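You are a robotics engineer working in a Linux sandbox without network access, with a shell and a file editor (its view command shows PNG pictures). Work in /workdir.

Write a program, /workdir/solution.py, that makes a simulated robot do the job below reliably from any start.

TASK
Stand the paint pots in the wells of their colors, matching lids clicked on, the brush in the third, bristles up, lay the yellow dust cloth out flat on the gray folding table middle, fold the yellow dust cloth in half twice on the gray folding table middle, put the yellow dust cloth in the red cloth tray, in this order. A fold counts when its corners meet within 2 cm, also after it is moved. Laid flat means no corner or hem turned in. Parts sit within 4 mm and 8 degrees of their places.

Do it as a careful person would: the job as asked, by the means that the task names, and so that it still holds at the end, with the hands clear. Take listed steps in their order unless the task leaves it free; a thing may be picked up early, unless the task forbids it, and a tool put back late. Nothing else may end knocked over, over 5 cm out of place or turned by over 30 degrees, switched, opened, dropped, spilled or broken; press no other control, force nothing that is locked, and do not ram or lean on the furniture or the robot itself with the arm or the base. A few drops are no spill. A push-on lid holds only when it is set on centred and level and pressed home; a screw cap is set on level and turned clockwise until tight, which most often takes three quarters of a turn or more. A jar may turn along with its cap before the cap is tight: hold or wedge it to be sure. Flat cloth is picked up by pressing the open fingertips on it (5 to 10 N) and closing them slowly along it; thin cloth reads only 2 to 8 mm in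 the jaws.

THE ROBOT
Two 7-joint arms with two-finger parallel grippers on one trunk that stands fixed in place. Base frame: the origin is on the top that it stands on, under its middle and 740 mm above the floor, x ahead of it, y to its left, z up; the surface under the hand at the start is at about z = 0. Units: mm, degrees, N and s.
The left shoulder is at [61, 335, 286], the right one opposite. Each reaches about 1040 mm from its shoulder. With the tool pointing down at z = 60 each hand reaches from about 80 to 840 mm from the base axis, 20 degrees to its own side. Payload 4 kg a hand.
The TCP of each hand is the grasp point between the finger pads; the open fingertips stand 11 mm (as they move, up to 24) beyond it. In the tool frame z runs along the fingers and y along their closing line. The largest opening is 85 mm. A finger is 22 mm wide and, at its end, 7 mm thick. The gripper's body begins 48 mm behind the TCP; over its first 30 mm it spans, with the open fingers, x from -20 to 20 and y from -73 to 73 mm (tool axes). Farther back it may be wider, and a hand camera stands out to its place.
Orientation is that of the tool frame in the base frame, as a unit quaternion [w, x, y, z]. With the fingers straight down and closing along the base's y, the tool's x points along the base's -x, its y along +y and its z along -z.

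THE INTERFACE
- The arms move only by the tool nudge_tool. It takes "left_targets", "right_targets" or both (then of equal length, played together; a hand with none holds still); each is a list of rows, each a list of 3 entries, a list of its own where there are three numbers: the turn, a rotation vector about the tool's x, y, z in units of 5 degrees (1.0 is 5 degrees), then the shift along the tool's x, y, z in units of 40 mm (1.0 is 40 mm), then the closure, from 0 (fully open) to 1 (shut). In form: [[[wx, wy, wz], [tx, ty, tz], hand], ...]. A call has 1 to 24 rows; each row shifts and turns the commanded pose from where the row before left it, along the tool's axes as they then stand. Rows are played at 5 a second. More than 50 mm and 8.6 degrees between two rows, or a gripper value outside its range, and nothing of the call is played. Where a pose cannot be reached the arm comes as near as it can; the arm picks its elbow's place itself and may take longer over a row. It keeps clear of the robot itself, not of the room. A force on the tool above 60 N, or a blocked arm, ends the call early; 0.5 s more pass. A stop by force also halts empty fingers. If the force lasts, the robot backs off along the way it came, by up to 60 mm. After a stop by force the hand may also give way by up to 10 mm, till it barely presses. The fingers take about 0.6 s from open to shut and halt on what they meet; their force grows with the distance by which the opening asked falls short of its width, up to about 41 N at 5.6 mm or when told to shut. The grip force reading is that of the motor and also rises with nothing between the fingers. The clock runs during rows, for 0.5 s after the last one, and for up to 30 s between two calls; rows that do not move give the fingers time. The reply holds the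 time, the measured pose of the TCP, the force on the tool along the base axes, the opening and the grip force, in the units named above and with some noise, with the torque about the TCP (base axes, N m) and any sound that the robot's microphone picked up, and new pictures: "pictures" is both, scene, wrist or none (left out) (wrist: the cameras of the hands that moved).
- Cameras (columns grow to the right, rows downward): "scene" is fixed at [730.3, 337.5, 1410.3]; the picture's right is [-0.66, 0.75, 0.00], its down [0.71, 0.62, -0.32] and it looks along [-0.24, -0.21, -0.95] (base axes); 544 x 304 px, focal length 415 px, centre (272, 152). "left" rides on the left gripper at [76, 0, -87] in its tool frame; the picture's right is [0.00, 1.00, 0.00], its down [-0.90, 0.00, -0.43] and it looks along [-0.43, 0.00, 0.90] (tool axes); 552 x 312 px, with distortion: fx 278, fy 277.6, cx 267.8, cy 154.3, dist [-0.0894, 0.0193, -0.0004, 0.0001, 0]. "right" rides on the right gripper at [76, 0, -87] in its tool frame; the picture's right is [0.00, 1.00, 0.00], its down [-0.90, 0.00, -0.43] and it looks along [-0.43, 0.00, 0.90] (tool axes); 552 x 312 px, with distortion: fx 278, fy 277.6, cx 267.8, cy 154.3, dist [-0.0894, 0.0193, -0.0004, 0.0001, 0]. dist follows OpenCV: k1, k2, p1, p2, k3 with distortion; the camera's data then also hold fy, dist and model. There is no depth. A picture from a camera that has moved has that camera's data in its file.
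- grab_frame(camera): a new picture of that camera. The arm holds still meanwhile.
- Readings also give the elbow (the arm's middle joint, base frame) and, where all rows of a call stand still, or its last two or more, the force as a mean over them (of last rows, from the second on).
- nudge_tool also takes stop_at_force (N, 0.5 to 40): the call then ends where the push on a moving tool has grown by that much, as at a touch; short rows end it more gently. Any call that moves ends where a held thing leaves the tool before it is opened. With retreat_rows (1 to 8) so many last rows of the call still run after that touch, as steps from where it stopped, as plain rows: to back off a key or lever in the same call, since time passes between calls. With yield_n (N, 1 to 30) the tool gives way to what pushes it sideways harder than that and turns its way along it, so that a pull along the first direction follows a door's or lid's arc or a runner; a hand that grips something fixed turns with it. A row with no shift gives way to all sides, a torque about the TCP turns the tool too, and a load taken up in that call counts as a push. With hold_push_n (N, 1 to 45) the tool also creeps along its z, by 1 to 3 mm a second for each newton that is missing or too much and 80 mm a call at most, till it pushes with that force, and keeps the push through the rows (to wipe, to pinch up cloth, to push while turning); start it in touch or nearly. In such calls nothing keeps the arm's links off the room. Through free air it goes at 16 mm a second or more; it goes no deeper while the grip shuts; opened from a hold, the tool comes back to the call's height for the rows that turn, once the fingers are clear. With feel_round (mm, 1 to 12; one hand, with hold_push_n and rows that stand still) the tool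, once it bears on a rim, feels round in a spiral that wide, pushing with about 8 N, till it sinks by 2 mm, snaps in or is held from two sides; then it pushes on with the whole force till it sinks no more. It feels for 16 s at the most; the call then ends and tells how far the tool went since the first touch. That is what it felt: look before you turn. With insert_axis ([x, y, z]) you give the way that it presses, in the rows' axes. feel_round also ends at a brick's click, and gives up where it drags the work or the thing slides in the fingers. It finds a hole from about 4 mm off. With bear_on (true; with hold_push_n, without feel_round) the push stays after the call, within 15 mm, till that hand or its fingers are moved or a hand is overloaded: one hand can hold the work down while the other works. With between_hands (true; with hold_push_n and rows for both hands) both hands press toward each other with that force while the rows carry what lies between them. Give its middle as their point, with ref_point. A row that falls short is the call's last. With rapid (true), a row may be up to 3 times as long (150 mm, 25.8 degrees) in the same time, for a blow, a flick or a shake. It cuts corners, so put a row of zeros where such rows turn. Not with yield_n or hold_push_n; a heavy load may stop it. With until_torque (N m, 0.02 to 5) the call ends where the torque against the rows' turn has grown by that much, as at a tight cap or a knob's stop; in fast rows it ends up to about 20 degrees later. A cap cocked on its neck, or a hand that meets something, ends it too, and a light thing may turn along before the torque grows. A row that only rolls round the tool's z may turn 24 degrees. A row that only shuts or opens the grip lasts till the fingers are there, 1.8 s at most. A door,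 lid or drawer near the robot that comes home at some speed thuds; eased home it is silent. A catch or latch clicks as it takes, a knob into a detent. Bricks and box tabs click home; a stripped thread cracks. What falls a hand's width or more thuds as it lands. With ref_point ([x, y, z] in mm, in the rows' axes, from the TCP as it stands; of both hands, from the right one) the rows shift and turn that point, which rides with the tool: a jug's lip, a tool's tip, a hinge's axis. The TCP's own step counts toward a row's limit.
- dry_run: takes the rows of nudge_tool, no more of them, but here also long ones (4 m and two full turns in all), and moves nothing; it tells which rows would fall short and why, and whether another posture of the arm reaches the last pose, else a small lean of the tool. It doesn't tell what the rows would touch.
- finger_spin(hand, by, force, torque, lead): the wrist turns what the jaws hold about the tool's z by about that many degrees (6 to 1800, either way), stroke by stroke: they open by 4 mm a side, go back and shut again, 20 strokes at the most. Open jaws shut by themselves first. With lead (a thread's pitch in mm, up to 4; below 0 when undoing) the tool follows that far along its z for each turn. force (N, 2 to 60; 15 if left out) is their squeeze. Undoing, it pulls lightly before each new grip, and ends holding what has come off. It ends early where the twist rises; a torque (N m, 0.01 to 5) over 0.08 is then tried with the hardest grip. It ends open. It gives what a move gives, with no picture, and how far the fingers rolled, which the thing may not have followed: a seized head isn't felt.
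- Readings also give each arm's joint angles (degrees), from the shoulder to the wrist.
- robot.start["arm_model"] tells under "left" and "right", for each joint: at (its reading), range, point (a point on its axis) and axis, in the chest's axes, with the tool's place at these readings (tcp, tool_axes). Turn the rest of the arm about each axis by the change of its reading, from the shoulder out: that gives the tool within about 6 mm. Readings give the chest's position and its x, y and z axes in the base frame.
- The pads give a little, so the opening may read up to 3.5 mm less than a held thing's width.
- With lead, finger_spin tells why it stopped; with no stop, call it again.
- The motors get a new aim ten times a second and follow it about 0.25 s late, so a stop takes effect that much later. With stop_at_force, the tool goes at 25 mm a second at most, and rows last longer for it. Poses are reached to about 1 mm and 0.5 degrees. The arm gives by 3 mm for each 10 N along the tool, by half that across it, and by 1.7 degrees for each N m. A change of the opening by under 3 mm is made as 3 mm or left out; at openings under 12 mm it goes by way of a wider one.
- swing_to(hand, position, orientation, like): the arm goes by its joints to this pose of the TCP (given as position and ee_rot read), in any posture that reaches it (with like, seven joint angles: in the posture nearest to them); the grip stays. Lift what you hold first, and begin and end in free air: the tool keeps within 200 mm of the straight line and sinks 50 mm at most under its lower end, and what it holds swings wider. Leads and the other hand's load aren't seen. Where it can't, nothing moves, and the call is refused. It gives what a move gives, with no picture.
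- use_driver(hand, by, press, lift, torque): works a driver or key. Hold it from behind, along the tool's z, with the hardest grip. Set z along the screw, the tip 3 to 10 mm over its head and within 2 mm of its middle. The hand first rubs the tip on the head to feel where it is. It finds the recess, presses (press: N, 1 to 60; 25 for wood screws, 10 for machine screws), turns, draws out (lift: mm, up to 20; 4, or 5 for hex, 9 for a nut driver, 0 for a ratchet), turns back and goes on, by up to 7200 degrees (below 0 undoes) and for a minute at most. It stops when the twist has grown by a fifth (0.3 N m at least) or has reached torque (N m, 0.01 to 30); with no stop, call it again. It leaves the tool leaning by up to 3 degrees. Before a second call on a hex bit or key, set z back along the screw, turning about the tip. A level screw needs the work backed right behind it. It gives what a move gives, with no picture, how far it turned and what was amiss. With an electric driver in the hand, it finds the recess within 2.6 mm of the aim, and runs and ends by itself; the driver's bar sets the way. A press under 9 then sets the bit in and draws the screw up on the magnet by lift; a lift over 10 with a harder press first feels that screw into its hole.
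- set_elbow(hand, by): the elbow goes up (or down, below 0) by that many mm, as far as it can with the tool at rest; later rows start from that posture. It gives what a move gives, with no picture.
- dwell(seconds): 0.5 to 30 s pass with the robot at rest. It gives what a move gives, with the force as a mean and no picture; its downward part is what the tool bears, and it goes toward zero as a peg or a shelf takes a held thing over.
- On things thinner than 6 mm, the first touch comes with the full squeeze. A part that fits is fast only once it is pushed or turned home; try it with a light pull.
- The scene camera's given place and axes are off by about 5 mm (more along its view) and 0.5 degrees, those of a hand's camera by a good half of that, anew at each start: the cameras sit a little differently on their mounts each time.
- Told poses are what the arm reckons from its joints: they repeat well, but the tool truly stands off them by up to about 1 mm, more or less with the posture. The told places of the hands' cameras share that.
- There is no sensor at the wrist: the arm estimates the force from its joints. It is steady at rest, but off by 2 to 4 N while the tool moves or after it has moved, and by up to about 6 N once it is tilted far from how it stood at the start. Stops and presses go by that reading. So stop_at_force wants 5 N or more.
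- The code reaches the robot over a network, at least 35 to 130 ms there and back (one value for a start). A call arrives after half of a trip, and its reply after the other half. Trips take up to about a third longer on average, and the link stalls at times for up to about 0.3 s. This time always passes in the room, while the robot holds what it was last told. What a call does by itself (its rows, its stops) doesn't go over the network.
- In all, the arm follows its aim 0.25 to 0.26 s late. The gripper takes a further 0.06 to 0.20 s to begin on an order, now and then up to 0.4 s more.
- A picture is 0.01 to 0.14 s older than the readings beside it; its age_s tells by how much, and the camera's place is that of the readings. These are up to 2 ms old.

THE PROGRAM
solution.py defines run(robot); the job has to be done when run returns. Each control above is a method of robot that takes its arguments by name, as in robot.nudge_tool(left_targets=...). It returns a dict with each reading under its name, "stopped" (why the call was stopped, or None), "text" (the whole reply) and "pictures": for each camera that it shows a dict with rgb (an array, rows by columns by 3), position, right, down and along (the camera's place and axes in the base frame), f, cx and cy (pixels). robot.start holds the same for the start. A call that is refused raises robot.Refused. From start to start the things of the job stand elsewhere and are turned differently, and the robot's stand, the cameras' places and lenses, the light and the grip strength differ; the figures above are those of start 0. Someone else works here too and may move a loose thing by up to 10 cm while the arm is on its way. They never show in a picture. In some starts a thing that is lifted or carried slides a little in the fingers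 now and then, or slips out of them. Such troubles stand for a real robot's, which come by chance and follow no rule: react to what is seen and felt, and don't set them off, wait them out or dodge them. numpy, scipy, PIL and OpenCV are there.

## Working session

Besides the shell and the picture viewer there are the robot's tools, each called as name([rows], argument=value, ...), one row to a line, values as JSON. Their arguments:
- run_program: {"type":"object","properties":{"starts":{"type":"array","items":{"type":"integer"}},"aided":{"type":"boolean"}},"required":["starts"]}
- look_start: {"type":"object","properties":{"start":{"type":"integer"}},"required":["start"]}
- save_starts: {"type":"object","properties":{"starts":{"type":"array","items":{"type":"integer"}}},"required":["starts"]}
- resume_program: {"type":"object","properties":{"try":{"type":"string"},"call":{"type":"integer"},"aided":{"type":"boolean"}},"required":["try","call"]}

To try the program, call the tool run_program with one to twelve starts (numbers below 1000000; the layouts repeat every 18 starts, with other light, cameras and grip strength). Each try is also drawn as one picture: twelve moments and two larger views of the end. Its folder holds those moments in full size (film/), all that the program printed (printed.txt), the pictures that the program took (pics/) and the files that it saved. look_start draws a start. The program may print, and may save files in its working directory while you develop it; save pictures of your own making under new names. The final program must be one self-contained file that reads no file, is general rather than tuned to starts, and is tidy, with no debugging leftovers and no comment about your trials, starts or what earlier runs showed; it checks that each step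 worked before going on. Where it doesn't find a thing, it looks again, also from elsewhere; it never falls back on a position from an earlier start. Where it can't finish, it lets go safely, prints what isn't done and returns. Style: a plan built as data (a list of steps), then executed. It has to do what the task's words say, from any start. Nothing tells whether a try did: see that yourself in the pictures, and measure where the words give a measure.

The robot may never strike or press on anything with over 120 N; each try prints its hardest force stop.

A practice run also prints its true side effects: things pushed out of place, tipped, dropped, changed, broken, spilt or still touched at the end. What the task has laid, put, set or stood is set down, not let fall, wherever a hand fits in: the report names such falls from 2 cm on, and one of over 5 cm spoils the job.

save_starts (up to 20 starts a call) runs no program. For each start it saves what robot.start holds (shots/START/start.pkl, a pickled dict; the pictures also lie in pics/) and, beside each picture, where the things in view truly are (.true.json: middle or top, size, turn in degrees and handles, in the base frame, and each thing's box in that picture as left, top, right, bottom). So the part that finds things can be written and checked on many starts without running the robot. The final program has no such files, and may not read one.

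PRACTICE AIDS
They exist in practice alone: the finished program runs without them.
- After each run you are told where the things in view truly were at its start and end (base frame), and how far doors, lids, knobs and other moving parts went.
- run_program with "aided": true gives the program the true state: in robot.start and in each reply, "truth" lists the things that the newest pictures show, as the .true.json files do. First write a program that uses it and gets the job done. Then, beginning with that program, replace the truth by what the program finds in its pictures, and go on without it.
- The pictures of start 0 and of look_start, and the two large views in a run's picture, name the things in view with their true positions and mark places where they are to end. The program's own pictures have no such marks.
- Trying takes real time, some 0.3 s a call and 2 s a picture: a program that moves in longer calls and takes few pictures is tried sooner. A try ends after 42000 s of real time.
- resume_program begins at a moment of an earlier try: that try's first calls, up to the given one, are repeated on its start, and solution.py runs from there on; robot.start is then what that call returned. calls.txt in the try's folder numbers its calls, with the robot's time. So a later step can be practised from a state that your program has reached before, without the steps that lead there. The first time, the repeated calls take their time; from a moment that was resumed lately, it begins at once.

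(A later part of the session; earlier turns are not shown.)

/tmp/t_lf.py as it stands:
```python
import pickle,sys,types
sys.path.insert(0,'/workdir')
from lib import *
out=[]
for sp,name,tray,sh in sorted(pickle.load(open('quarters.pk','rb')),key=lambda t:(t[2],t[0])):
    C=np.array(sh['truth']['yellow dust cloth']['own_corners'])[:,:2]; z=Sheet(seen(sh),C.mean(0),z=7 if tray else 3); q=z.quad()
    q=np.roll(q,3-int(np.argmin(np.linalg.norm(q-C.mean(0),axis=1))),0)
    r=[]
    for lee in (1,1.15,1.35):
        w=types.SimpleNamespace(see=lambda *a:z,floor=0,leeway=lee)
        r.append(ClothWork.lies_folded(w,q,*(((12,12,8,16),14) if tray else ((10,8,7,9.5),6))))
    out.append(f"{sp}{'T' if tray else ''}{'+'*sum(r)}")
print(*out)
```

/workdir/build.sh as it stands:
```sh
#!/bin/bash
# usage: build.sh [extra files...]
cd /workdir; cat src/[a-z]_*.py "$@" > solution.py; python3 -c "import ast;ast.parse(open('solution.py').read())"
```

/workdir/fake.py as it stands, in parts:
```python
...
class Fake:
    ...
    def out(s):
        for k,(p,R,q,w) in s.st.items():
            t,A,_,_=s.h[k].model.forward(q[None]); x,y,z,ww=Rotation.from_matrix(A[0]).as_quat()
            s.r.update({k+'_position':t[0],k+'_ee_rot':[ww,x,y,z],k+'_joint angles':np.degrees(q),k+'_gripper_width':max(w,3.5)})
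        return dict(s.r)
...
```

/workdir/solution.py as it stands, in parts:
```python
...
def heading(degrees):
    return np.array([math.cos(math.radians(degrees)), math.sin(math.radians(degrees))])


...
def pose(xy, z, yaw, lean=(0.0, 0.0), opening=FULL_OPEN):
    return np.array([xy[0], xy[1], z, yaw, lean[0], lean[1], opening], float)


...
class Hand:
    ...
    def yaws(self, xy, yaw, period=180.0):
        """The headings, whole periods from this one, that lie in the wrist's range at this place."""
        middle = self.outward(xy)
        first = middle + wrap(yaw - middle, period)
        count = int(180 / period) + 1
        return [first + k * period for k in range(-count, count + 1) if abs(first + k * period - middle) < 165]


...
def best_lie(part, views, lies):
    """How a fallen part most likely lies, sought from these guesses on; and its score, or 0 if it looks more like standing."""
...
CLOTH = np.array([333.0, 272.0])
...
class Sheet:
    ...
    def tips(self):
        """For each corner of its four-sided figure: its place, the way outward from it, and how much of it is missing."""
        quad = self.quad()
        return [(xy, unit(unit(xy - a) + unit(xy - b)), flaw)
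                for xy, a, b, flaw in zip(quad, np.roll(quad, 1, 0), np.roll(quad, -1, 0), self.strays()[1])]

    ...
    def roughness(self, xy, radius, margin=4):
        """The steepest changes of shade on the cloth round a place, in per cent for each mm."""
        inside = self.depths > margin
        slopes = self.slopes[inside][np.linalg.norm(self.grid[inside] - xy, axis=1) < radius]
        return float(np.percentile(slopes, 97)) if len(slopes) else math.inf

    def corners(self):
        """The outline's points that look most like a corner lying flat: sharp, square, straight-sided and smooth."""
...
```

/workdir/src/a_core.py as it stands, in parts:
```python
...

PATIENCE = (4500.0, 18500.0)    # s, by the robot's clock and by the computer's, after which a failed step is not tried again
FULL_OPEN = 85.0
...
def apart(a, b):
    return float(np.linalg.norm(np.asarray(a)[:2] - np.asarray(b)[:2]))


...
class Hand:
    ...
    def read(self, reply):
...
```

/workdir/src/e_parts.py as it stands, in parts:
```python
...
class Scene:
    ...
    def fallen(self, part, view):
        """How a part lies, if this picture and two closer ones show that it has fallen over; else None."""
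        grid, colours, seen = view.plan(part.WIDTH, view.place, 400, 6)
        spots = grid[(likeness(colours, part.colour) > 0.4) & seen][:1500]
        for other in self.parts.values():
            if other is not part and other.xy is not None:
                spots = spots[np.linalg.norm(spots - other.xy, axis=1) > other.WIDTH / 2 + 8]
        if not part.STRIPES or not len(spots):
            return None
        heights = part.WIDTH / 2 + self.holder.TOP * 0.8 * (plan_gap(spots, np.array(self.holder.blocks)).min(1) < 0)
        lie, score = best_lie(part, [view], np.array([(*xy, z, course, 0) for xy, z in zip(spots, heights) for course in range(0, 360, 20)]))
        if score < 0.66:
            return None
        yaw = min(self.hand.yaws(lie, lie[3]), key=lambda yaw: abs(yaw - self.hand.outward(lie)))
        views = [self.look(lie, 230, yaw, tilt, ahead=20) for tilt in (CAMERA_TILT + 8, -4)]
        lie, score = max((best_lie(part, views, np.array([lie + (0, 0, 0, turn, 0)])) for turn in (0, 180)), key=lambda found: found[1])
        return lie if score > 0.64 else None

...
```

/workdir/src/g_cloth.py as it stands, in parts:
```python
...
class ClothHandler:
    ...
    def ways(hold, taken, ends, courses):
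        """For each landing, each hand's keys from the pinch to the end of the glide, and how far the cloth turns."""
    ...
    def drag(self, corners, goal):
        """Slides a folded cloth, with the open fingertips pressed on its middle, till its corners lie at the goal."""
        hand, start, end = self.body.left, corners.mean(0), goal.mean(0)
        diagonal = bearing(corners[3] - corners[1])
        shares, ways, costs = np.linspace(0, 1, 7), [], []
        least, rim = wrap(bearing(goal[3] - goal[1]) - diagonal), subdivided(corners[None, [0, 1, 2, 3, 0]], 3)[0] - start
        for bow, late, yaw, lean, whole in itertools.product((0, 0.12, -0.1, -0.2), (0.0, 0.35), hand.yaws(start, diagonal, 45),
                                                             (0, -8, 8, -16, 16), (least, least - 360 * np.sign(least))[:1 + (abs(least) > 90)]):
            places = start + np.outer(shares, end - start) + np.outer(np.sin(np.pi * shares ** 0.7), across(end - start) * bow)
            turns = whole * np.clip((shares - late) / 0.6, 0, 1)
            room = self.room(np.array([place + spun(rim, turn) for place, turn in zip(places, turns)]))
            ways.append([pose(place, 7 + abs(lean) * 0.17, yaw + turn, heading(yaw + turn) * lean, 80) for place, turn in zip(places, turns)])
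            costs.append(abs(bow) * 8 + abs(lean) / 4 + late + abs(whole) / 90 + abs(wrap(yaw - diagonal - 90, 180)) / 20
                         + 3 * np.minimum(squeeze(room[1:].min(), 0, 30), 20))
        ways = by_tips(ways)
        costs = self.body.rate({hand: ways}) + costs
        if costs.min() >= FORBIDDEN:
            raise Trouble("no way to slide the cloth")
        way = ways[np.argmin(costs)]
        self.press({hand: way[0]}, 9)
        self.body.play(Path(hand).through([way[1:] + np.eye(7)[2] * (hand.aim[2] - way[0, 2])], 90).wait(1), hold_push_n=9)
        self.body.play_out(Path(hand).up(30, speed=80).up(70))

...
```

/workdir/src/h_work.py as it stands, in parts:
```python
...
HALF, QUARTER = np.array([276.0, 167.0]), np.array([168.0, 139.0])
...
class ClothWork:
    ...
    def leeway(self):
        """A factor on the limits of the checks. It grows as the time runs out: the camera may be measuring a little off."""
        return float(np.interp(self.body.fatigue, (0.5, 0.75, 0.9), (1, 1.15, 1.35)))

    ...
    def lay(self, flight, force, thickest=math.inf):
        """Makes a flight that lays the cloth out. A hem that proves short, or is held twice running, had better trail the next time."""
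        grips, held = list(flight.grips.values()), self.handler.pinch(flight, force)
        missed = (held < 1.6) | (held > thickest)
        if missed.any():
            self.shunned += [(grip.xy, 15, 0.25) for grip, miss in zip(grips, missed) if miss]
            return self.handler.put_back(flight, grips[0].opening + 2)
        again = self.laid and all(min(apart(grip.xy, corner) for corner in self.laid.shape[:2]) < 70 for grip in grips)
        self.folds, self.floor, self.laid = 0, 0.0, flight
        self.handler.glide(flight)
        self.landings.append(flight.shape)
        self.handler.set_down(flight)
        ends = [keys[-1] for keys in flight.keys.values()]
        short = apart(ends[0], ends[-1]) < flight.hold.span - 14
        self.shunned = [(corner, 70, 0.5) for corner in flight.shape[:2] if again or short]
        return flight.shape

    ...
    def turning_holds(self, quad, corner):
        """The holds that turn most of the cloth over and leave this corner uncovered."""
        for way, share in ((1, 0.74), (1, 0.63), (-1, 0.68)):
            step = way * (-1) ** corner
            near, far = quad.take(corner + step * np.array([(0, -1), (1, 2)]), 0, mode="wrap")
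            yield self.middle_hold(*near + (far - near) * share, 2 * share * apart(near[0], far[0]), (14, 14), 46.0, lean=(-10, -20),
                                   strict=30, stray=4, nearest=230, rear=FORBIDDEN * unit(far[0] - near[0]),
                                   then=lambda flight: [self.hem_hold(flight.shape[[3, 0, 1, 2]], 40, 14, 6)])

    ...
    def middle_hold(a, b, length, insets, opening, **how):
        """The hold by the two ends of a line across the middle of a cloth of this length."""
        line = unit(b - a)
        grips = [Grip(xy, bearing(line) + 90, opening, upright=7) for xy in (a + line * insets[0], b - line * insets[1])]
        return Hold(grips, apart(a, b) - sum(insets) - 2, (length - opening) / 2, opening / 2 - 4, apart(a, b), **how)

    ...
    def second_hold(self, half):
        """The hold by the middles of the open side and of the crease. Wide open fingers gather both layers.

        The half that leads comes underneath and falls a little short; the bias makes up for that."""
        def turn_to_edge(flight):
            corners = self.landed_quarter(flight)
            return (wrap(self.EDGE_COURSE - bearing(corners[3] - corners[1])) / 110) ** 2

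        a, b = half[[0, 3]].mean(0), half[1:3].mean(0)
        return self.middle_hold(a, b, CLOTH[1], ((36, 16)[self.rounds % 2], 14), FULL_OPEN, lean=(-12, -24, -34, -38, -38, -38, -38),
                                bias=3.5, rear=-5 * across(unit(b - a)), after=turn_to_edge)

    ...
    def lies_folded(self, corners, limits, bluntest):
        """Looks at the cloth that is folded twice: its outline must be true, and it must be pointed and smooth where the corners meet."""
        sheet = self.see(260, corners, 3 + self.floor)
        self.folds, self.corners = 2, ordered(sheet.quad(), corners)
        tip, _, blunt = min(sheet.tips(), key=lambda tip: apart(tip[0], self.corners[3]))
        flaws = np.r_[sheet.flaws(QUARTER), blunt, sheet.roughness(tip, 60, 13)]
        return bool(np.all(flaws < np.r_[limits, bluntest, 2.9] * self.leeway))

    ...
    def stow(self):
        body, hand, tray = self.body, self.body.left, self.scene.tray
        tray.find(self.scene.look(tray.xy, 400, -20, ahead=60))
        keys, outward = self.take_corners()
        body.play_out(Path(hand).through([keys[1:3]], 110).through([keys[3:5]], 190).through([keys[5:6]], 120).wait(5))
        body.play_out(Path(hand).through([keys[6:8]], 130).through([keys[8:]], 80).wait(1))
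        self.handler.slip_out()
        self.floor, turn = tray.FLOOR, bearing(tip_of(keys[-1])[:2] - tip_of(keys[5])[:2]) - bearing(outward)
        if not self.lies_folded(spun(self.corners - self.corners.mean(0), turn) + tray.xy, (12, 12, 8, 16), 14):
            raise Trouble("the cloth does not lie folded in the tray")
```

```bash
cd /workdir; grep -n -i "trial\|start\b\|run \|debug\|truth\|open(" solution.py | cut -c1-170 | head -40; awk 'length>140' solution.py | wc -l; cat src/b_plan.py | sed -n 195,390p
```

```text
195:    def __init__(self, side, start):
198:        self.model = Kinematics(start["arm_model"][side], np.array(start["chest position"]), start["chest axes"],
200:        self.read(start)
258:        for hand, start, goal in zip(self.hands, self.ends(), goals):
259:            self.rows[hand] += [start + (goal - start) * i / count for i in range(1, count + 1)]
264:        keys = np.array([np.vstack([start, way]) for start, way in zip(self.ends(), keys)])
346:    start, line = blocks[:, :2], blocks[:, 2:4] - blocks[:, :2]
347:    offset = np.asarray(xy)[..., None, :2] - start
444:        self.left, self.right = self.hands = [Hand(side, robot.start) for side in ("left", "right")]
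445:        self.reply, self.begun = robot.start, time.time()
477:        trials = [Rehearsal(hand, [poses], [self.table], 1, True) for hand, poses in rows.items()]
478:        between = gap_between(trials[0].balls, COARSE_RADII, trials[1].balls, COARSE_RADII) if len(trials) == 2 else math.inf
479:        return (np.array([trial.swivel[0] for trial in trials]),
480:                np.array([np.minimum(trial.trunk_gap, between + 12)[0, ::4] for trial in trials]))
536:        trials = [Rehearsal(hand, ways.get(hand, [[self.rest_pose(hand)]]), self.blocks()) for hand in self.hands]
537:        between = gap_between(trials[0].balls, COARSE_RADII, trials[1].balls, COARSE_RADII)
538:        return sum(trial.cost + tightest(trial.trunk_gap[:, -4:], 19, 36) for trial in trials) \
583:        start, rest = hand.aim, self.rest_pose(hand)
584:        quarters = [start + (goal - start) * i / 4 for i in range(5)]
589:                         [start, quarters[2], goal, goal, goal], [start, start, start, quarters[2], goal],
590:                         [start, rest, rest, rest, goal], [start, rest, goal, goal, goal]])
597:        trials = [Rehearsal(hand, ways, self.blocks(), from_here=True) for hand, (ways, _) in zip(self.hands, routes)]
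598:        left, right = (trial.cost + extra for trial, (_, extra) in zip(trials, routes))
599:        gaps = gap_between(trials[0].balls[:, :, None], COARSE_RADII, trials[1].balls.swapaxes(0, 1), COARSE_RADII)
835:        def misses(trial):
836:            return ((view.pixels(outline.placed(place + trial @ moves)[0]) - found) * normals).sum(1)
988:        def misses(trial):
989:            values, parts = trial * spreads, []
995:            return np.concatenate([trial, *parts])
1039:        def refine(start):
1040:            start, _ = fit_outline(view, self.outline(view, start, hidden), start, moves, (5,))
1041:            return fit_outline(view, self.outline(view, start, hidden), start, moves, (3, 2))
1437:        start, ways, extra = self.hand.aim, [], []
1438:        side, lifted = np.r_[unit(across(hover - start)), np.zeros(5)], self.held_place()[2] + 20
1440:            keys = start + np.outer([0, 0, 0.35, 0.7, 1, 1], hover - start) + np.outer([0, 0, bow, bow, 0, 0], side)
1691:        run = np.r_[0, np.cumsum(np.linalg.norm(np.diff(points, axis=0), axis=1))]
1920:            trials = [Rehearsal(hand, ways, body.blocks(), steps=1) for hand, (ways, _) in zip(hands, options)]
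1921:            costs = [trial.cost + extra for trial, (_, extra) in zip(trials, options)]
1923:            gaps = gap_between(trials[0].balls[picks[:, 0]], COARSE_RADII, trials[1].balls[picks[:, 1]], COARSE_RADII)
1927:                lows = np.array([trial.ways[pick, -1] for trial, pick in zip(trials, picks[i])])
5
    def foresee(self, rows):
        """For each hand at each of its rows: how far its elbow will have swung, and the arm's gap to the rest of the robot."""
        trials = [Rehearsal(hand, [poses], [self.table], 1, True) for hand, poses in rows.items()]
        between = gap_between(trials[0].balls, COARSE_RADII, trials[1].balls, COARSE_RADII) if len(trials) == 2 else math.inf
        return (np.array([trial.swivel[0] for trial in trials]),
                np.array([np.minimum(trial.trunk_gap, between + 12)[0, ::4] for trial in trials]))

    def make_room(self, rows):
        """Raises the elbows if these rows would take an arm too near the rest of the robot; tells whether there is room."""
        if self.foresee(rows)[1].min() >= 14:
            return True
        self.raise_elbows(rows, 9)
        return self.foresee(rows)[1].min() >= 14

    def rows_at_ease(self, path, first):
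        """How many rows of a path, from this one on, can be played before an elbow has drifted far, or near the robot."""
        rows = {hand: np.array(path.rows[hand][first:first + 25]) for hand in path.hands}
        if not any(len(poses) > 2 and rows_between(poses.min(0), poses.max(0)) > 1.2 for poses in rows.values()):
            return 24
        swivels, gaps = self.foresee({hand: poses[::2] for hand, poses in rows.items()})
        return min([24, *2 * np.flatnonzero(np.any((swivels > 50) | (swivels > 14) & (gaps < 22), 0)) - 2])

    def play(self, path, **options):
        """Plays a path; tells why it stopped early, or None."""
        first, count = 0, len(path.rows[path.hands[0]]) - 1
        while first < count:
            length = 24 if options else self.rows_at_ease(path, first)
            if length < 3:
                self.raise_elbows(path.hands, 9)
                length = max(3, self.rows_at_ease(path, first))
            rows = {hand: path.rows[hand][first:first + length + 1] for hand in path.hands}
            targets = {hand.side + "_targets": [self.row(a, b) for a, b in zip(poses, poses[1:])]
                       for hand, poses in rows.items()}
            stopped = self.take(self.robot.nudge_tool(**targets, **options))
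            for hand, poses in rows.items():
                hand.aim = poses[-1]
                if stopped or "hold_push_n" in options or rows_between(hand.aim, hand.pose, 1.6, 1.0) > 1:
                    down = axes_of(hand.pose)[:, 2]
                    load = -float(hand.force @ down)
                    hand.aim = moved(hand.pose, opening=hand.aim[6])
                    hand.aim[:3] += down * GIVE * (load if load > 4 and not stopped else 0)
            if stopped:
                row = re.search(r"row (\d+)", stopped)
                self.row_reached = min(count, first + (int(row.group(1)) if row else length))
                return stopped
            first += length
        return None

    def play_out(self, path):
        """Plays a path to its end, also where the cloth leaves a hand on the way; tells whether it did leave."""
        stopped, left = self.play(path), False
        while stopped:
            if "left the tool" not in stopped:
                raise Trouble(f"the way is barred: {stopped}")
            rest = [path.rows[hand][self.row_reached:] for hand in path.hands]
            path, left = Path(*path.hands).through(rest, 130), True
            stopped = self.play(path)
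        return left

    def rate(self, ways):
        """The cost of each way. Both hands go the ways of the same number together; a hand with none rests."""
        trials = [Rehearsal(hand, ways.get(hand, [[self.rest_pose(hand)]]), self.blocks()) for hand in self.hands]
        between = gap_between(trials[0].balls, COARSE_RADII, trials[1].balls, COARSE_RADII)
        return sum(trial.cost + tightest(trial.trunk_gap[:, -4:], 19, 36) for trial in trials) \
            + 2 * tightest(between, 10, 45) + tightest(between[:, -4:], 21, 30)

    def polish(self, ways, stiffness, rounds=5, count=36):
        """Searches at random for leans that make these ways easier; the fingertips keep their places.

        For each key, the stiffness is the cost of ten degrees; the first key keeps its lean. Gives the cost and the ways."""
        random = np.random.default_rng(0)
        tips = {hand: np.array([np.r_[tip_of(p), p[3:]] for p in way]) for hand, way in ways.items()}
        places = np.linspace(0, 4, len(stiffness))[:, None]
        blend = np.maximum(0, 1 - abs(places - np.arange(1, 5)))
        blend[1:, 0] = np.maximum(blend[1:, 0], places[1:, 0] < 1)
        best, spread = np.zeros((len(ways), 4, 2)), 9.0
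        for _ in range(rounds):
            shape = (count,) + best.shape
            draws = best + spread * (random.normal(size=shape) * 0.6 + random.normal(size=(count, 1, 4, 2)) * 0.7) \
                * (random.random((count, 1, 4, 1)) < 0.7)
            draws[0] = best
            offsets = np.zeros((count, len(ways), len(stiffness), 7))
            offsets[..., 4:6] = blend @ draws
            tried = {hand: by_tips(keys + offsets[:, i]) for i, (hand, keys) in enumerate(tips.items())}
            costs = self.rate(tried) + ((offsets / 10) ** 2).sum((1, 3)) @ stiffness
            i = np.argmin(costs)
            best, spread = draws[i], spread * (0.9 if costs[i] > FORBIDDEN else 0.6)
        return float(costs[i]), {hand: keys[i] for hand, keys in tried.items()}

    def swing(self, hand, goal):
        """Goes by the joints to this pose, with the elbow up; tells what hindered it, or None."""
        if tip_of(hand.aim)[2] < SWING_HEIGHT - 10:
            self.play(Path(hand).up(SWING_HEIGHT - tip_of(hand.aim)[2]))
        x, y, z, w = Rotation.from_matrix(axes_of(goal)).as_quat()
        like = np.degrees(hand.model.upright(goal[None])[0])
        try:
            stopped = self.take(self.robot.swing_to(hand=hand.side, position=goal[:3].tolist(),
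                                                    orientation=[w, x, y, z], like=like.tolist()))
        except self.robot.Refused as refusal:
            return str(refusal)
        hand.aim = moved(hand.pose, opening=hand.aim[6])
        return stopped

    def rest_pose(self, hand):
        return pose((410, 450) if hand is self.left else (420, -350), 260, 5, opening=hand.aim[6])

    def routes(self, hand, goal):
        """Ways of five keys from where the hand is to the goal: at once, early or late, over the top or by the side."""
        start, rest = hand.aim, self.rest_pose(hand)
        quarters = [start + (goal - start) * i / 4 for i in range(5)]
        bow = np.outer([0, 0.8, 1, 0.8, 0], np.eye(7)[2] * 90)
        out = np.outer([0, 0.8, 1, 0.8, 0], np.r_[heading(hand.outward(quarters[2])) * 110, np.zeros(5)])
        rest[3] = quarters[2][3]
        ways = np.array([quarters, quarters + bow, quarters + out, quarters + out + bow,
                         [start, quarters[2], goal, goal, goal], [start, start, start, quarters[2], goal],
                         [start, rest, rest, rest, goal], [start, rest, goal, goal, goal]])
        lengths = [sum(rows_between(a, b) for a, b in zip(way, way[1:])) for way in ways]
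        return ways, np.array(lengths) / 25 + [0, 0.1, 0.1, 0.2, 0.3, 0.3, 0.3, 0.3]

    def best_route(self, goals):
        """The best routes of the left and the right hand to their goals, and their cost."""
        routes = [self.routes(hand, goals[hand]) for hand in self.hands]
        trials = [Rehearsal(hand, ways, self.blocks(), from_here=True) for hand, (ways, _) in zip(self.hands, routes)]
        left, right = (trial.cost + extra for trial, (_, extra) in zip(trials, routes))
        gaps = gap_between(trials[0].balls[:, :, None], COARSE_RADII, trials[1].balls.swapaxes(0, 1), COARSE_RADII)
        total = left[:, None] + right + 2 * tightest(gaps, 8, 45, True)
        i, j = np.unravel_index(np.argmin(total), total.shape)
        return (routes[0][0][i], routes[1][0][j]), float(total[i, j])

    def route(self, goals):
        """The best routes to the goals, and their cost; a hand with no goal gives way if it must."""
        ways, cost = self.best_route({hand: goals.get(hand, hand.aim) for hand in self.hands})
        if len(goals) == 1 and cost > 2:
            aside = self.best_route({hand: goals.get(hand, self.rest_pose(hand)) for hand in self.hands})
            ways, cost = min((ways, cost), (aside[0], aside[1] + 0.5), key=lambda choice: choice[1])
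        return ways, cost

    def go(self, ways):
        moving = {hand: way for hand, way in zip(self.hands, ways) if np.ptp(way, axis=0).max() > 1e-6}
        return self.play(Path(*moving).through(moving.values())) if moving else None

    def draw_near(self, goals):
        """Goes a part of the way and sets the elbows right there, since they drift on long ways; tells whether it could."""
        for shares in ((1, 0.7), (0.7, 1), (0.7, 0.7), (1, 0), (0, 1), (0.4, 0.4)):
            ways, cost = self.best_route({hand: hand.aim + (goals.get(hand, hand.aim) - hand.aim) * share
                                          for hand, share in zip(self.hands, shares)})
            if cost < 8:
                stopped = self.go(ways)
                self.raise_elbows(self.hands, 9)
                return not stopped
        return False

    def travel(self, goals):
        """Takes the hands through free air to these poses."""
        low = [hand for hand in goals if tip_of(hand.aim)[2] < SAFE_HEIGHT - 25
               and np.linalg.norm((hand.aim - goals[hand])[:3]) > 45]
        if low:
            self.play(Path(*low).to(*[moved(hand.aim, dz=SAFE_HEIGHT - tip_of(hand.aim)[2]) for hand in low]))
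        self.raise_elbows(goals, 28)
        ways, cost = self.route(goals)
        if cost >= FORBIDDEN and self.draw_near(goals):
            ways, cost = self.route(goals)
        stopped = self.go(ways) if cost < FORBIDDEN else self.swing_round(goals)
        if not stopped and (not self.arrived(goals) or any(hand.twisted for hand in goals)):
            stopped = self.swing_round(goals) or (None if self.arrived(goals) else "an arm fell short")
        if stopped:
            raise Trouble(f"the way is barred: {stopped}")

    def raise_elbows(self, hands, drift):
        """Brings back up the elbows that have swung sideways by more than so many degrees."""
        for hand in hands:
            if hand.swivel > drift:
                with contextlib.suppress(self.robot.Refused):
                    self.take(self.robot.set_elbow(hand=hand.side, by=150))

    def arrived(self, goals):
        """Whether the hands are at their goals, with the arms at ease."""
        self.raise_elbows(goals, 13)
        return all(rows_between(hand.pose, goal, 12, 5) < 1 and hand.swivel < 40 for hand, goal in goals.items())

    def swing_round(self, goals):
        """Reaches the goals by the joints and by way of the rest poses, where no straight route serves."""
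        for hand in sorted(self.hands, key=lambda hand: -hand.sign * hand.aim[1]):
            if rows_between(hand.aim, self.rest_pose(hand)) > 0.5 or hand.swivel > 25 or hand.twisted:
                self.swing(hand, self.rest_pose(hand))
        ways, cost = self.best_route({hand: goals.get(hand, hand.aim) for hand in self.hands})
        if cost < FORBIDDEN:
            return self.go(ways)
        for hand, goal in goals.items():
            stopped = self.swing(hand, moved(goal, dz=max(0.0, SWING_HEIGHT - tip_of(goal)[2])))
            if stopped:
                return stopped
        return self.play(Path(*goals).to(*goals.values()))
```

```bash
cd /workdir; python3 - <<'E'
def sub(f,a,b):
    s=open('src/'+f).read(); assert s.count(a)==1,(f,a,s.count(a)); open('src/'+f,'w').write(s.replace(a,b))
sub('a_core.py','(4500.0, 18500.0)','(4500.0, 19500.0)')
sub('h_work.py','(0.5, 0.75, 0.9), (1, 1.15, 1.35)','(0.5, 0.8, 0.92), (1, 1.1, 1.35)')
sub('h_work.py','''its outline must be true, and it must be pointed and smooth where the corners meet."""''','''its outline must be true, pointed and smooth where the corners meet."""''')
sub('h_work.py','''        tip, _, blunt = min(sheet.tips(), key=lambda tip: apart(tip[0], self.corners[3]))
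        flaws = np.r_[sheet.flaws(QUARTER), blunt, sheet.roughness(tip, 60, 13)]''','''        meeting, _, blunt = min(sheet.tips(), key=lambda tip: apart(tip[0], self.corners[3]))
        flaws = np.r_[sheet.flaws(QUARTER), blunt, sheet.roughness(meeting, 60, 13)]''')
sub('h_work.py','''        return self.middle_hold(a, b, CLOTH[1], ((36, 16)[self.rounds % 2], 14), FULL_OPEN, lean=(-12, -24, -34, -38, -38, -38, -38),
''','''        insets = (36, 16)[self.rounds % 2], 14
        return self.middle_hold(a, b, CLOTH[1], insets, FULL_OPEN, lean=(-12, -24, -34, -38, -38, -38, -38),
''')
E
./build.sh; grep -n "\btime\b" solution.py | cut -c1-140; awk 'length>140 {print FILENAME": "FNR": "length}' src/[a-i]_*.py; grep -c "DEV\|pickle" solution.py; (SEQ=t python3 t_fake.py 12 > /tmp/f1.txt 2>&1 &); python3 t_fake.py 13; sleep 8; cat /tmp/f1.txt; python3 /tmp/t_lf.py; rm -rf old/src_034; cp -r src old/src_034; cp solution.py old/solution_034.py
```

```text
7:import time
445:        self.reply, self.begun = robot.start, time.time()
453:        return max(self.reply["clock"] / PATIENCE[0], (time.time() - self.begun) / PATIENCE[1])
1477:        """Lowers the held part onto its seat, looking anew each time that it stops on the rim."""
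2301:        """A factor on the limits of the checks. It grows as the time runs out: the camera may be measuring a little off."""
2386:        """Makes a flight that lays the cloth out. A hem that proves short, or is held twice running, had better trail the next time.""
src/e_parts.py: 135: 141
src/g_cloth.py: 427: 145
src/g_cloth.py: 431: 142
src/h_work.py: 100: 141
src/h_work.py: 145: 142
0
13  [250  50] 302 s | 2c s191 2@58 3@32: 5 at [250  50] c-60 o0.01 10s | fold: 7 at [270  50] c-75 o0.00 6s | 2c s239: 5 at [290  20] c60 o0.05 6s | turn_over True 68s | fold: 10 at [250  50] c30 o0.00 6s | fold: 4 at [250  50] c60 o0.00 4s | tray:2
12  [250 100] 280 s | 2c s243 2@33 3@34: 5 at [270 100] c-45 o0.02 6s | fold: 5 at [290  40] c0 o0.00 13s | fold: 3 at [270  70] c60 o0.00 3s | tray:1 | 1c s0: 0 at [280 100] c60 o0.03 7s | 2c s243: 5 at [270 100] c-45 o0.02 7s
10+++ 10+++ 11+++ 11+++ 13+++ 13+++ 14+++ 14++ 15+++ 15+++ 16+++ 17+++ 17++ 17+++ 18+++ 19+ 19 20+++ 20+++ 21+++ 21+ 22 23+++ 23++ 23+ 23+ 24 24 24 27 28 30 30 31 33 33 35 35 37 38 42 50 53 63 69 84+++ 9T+++ 10T+++ 10T+++ 10T+++ 11T+++ 11T+++ 12T+++ 12T+++ 13T+++ 14T+++ 15T+++ 16T+++ 18T+++ 24T++ 33T
```

```bash
cd /workdir; sed -n 135p src/e_parts.py; sed -n '426,427p;431p' src/g_cloth.py; sed -n '100p;145p' src/h_work.py; python3 - <<'E'
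def sub(f,a,b):
    s=open('src/'+f).read(); assert s.count(a)==1,(f,a,s.count(a)); open('src/'+f,'w').write(s.replace(a,b))
sub('h_work.py','(12, 12, 8, 16), 14)','(12, 12, 8, 14.5), 13.5)')
sub('h_work.py','''        """Makes a flight that lays the cloth out. A hem that proves short, or is held twice running, had better trail the next time."""''',
'''        """Makes a flight that lays the cloth out. A hem that proves short, or is held twice running, had better trail next."""''')
sub('h_work.py','''yield self.middle_hold(*near + (far - near) * share, 2 * share * apart(near[0], far[0]), (14, 14), 46.0, lean=(-10, -20),
                                   strict=30,''','''yield self.middle_hold(*near + (far - near) * share, 2 * share * apart(near[0], far[0]), (14, 14), 46.0,
                                   lean=(-10, -20), strict=30,''')
sub('e_parts.py','''        lie, score = best_lie(part, [view], np.array([(*xy, z, course, 0) for xy, z in zip(spots, heights) for course in range(0, 360, 20)]))
''','''        guesses = np.array([(*xy, z, course, 0) for xy, z in zip(spots, heights) for course in range(0, 360, 20)])
        lie, score = best_lie(part, [view], guesses)
''')
sub('g_cloth.py','''        for bow, late, yaw, lean, whole in itertools.product((0, 0.12, -0.1, -0.2), (0.0, 0.35), hand.yaws(start, diagonal, 45),
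                                                             (0, -8, 8, -16, 16), (least, least - 360 * np.sign(least))[:1 + (abs(least) > 90)]):
''','''        wholes = (least, least - 360 * np.sign(least))[:1 + (abs(least) > 90)]
        for bow, late, yaw, lean, whole in itertools.product((0, 0.12, -0.1, -0.2), (0.0, 0.35), hand.yaws(start, diagonal, 45),
                                                             (0, -8, 8, -16, 16), wholes):
''')
sub('g_cloth.py','''            ways.append([pose(place, 7 + abs(lean) * 0.17, yaw + turn, heading(yaw + turn) * lean, 80) for place, turn in zip(places, turns)])
''','''            ways.append([pose(place, 7 + abs(lean) * 0.17, yaw + turn, heading(yaw + turn) * lean, 80)
                         for place, turn in zip(places, turns)])
''')
E
./build.sh; awk 'length>140 {print FILENAME": "FNR": "length}' src/[a-i]_*.py; (python3 t_fake.py 15 > /tmp/f1.txt 2>&1 &); python3 t_fake.py 13; sleep 5; cat /tmp/f1.txt; rm -rf old/src_034; cp -r src old/src_034; cp solution.py old/solution_034.py; head -12 solution.py; tail -8 solution.py
```

```text
        lie, score = best_lie(part, [view], np.array([(*xy, z, course, 0) for xy, z in zip(spots, heights) for course in range(0, 360, 20)]))
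        for bow, late, yaw, lean, whole in itertools.product((0, 0.12, -0.1, -0.2), (0.0, 0.35), hand.yaws(start, diagonal, 45),
                                                             (0, -8, 8, -16, 16), (least, least - 360 * np.sign(least))[:1 + (abs(least) > 90)]):
            ways.append([pose(place, 7 + abs(lean) * 0.17, yaw + turn, heading(yaw + turn) * lean, 80) for place, turn in zip(places, turns)])
            left for grip in hold.grips for xy, radius, left in self.shunned if apart(grip.xy, xy) < radius), hold) for worth, hold in holds]
        grip = Grip(place + inward * ((31, 46, 38)[attempt % 3] + 8 * self.floor), bearing(inward), opening, height=2 + self.floor, slant=0.0)
src/h_work.py: 100: 141
src/h_work.py: 145: 142
13  [250  50] 302 s | 2c s191 2@58 3@32: 5 at [250  50] c-60 o0.01 11s | fold: 7 at [270  50] c-75 o0.00 7s | 2c s239: 5 at [290  20] c60 o0.05 7s | turn_over True 68s | fold: 10 at [250  50] c30 o0.00 7s | fold: 4 at [250  50] c60 o0.00 3s | tray:2
15  [200 150] 234 s | 2c s243 2@36 3@32: 16 at [210 120] c-45 o0.04 6s | fold: 10 at [280 180] c-15 o0.00 7s | fold: 3 at [240  90] c45 o0.00 5s | tray:1
import contextlib
import dataclasses
import functools
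import itertools
import math
import re
import time

import cv2
import numpy as np
from scipy import ndimage, optimize
from scipy.spatial.transform import Rotation
    return plan[index:]


def run(robot):
    body = Body(robot)
    undone = execute(make_plan(Scene(body)), body)
    clear_away(body)
    print("not done: " + "; ".join(step.words for step in undone) if undone else "all done")
```

```bash
cd /workdir; grep -n "PATIENCE" src/*.py solution.py; wc solution.py; cmp solution.py old/solution_034.py && echo same
```

```text
src/a_core.py:14:PATIENCE = (4500.0, 19500.0)    # s, by the robot's clock and by the computer's, after which a failed step is not tried again
src/b_plan.py:173:        return max(self.reply["clock"] / PATIENCE[0], (time.time() - self.begun) / PATIENCE[1])
solution.py:14:PATIENCE = (4500.0, 19500.0)    # s, by the robot's clock and by the computer's, after which a failed step is not tried again
solution.py:453:        return max(self.reply["clock"] / PATIENCE[0], (time.time() - self.begun) / PATIENCE[1])
  2728  18284 150559 solution.py
same
```

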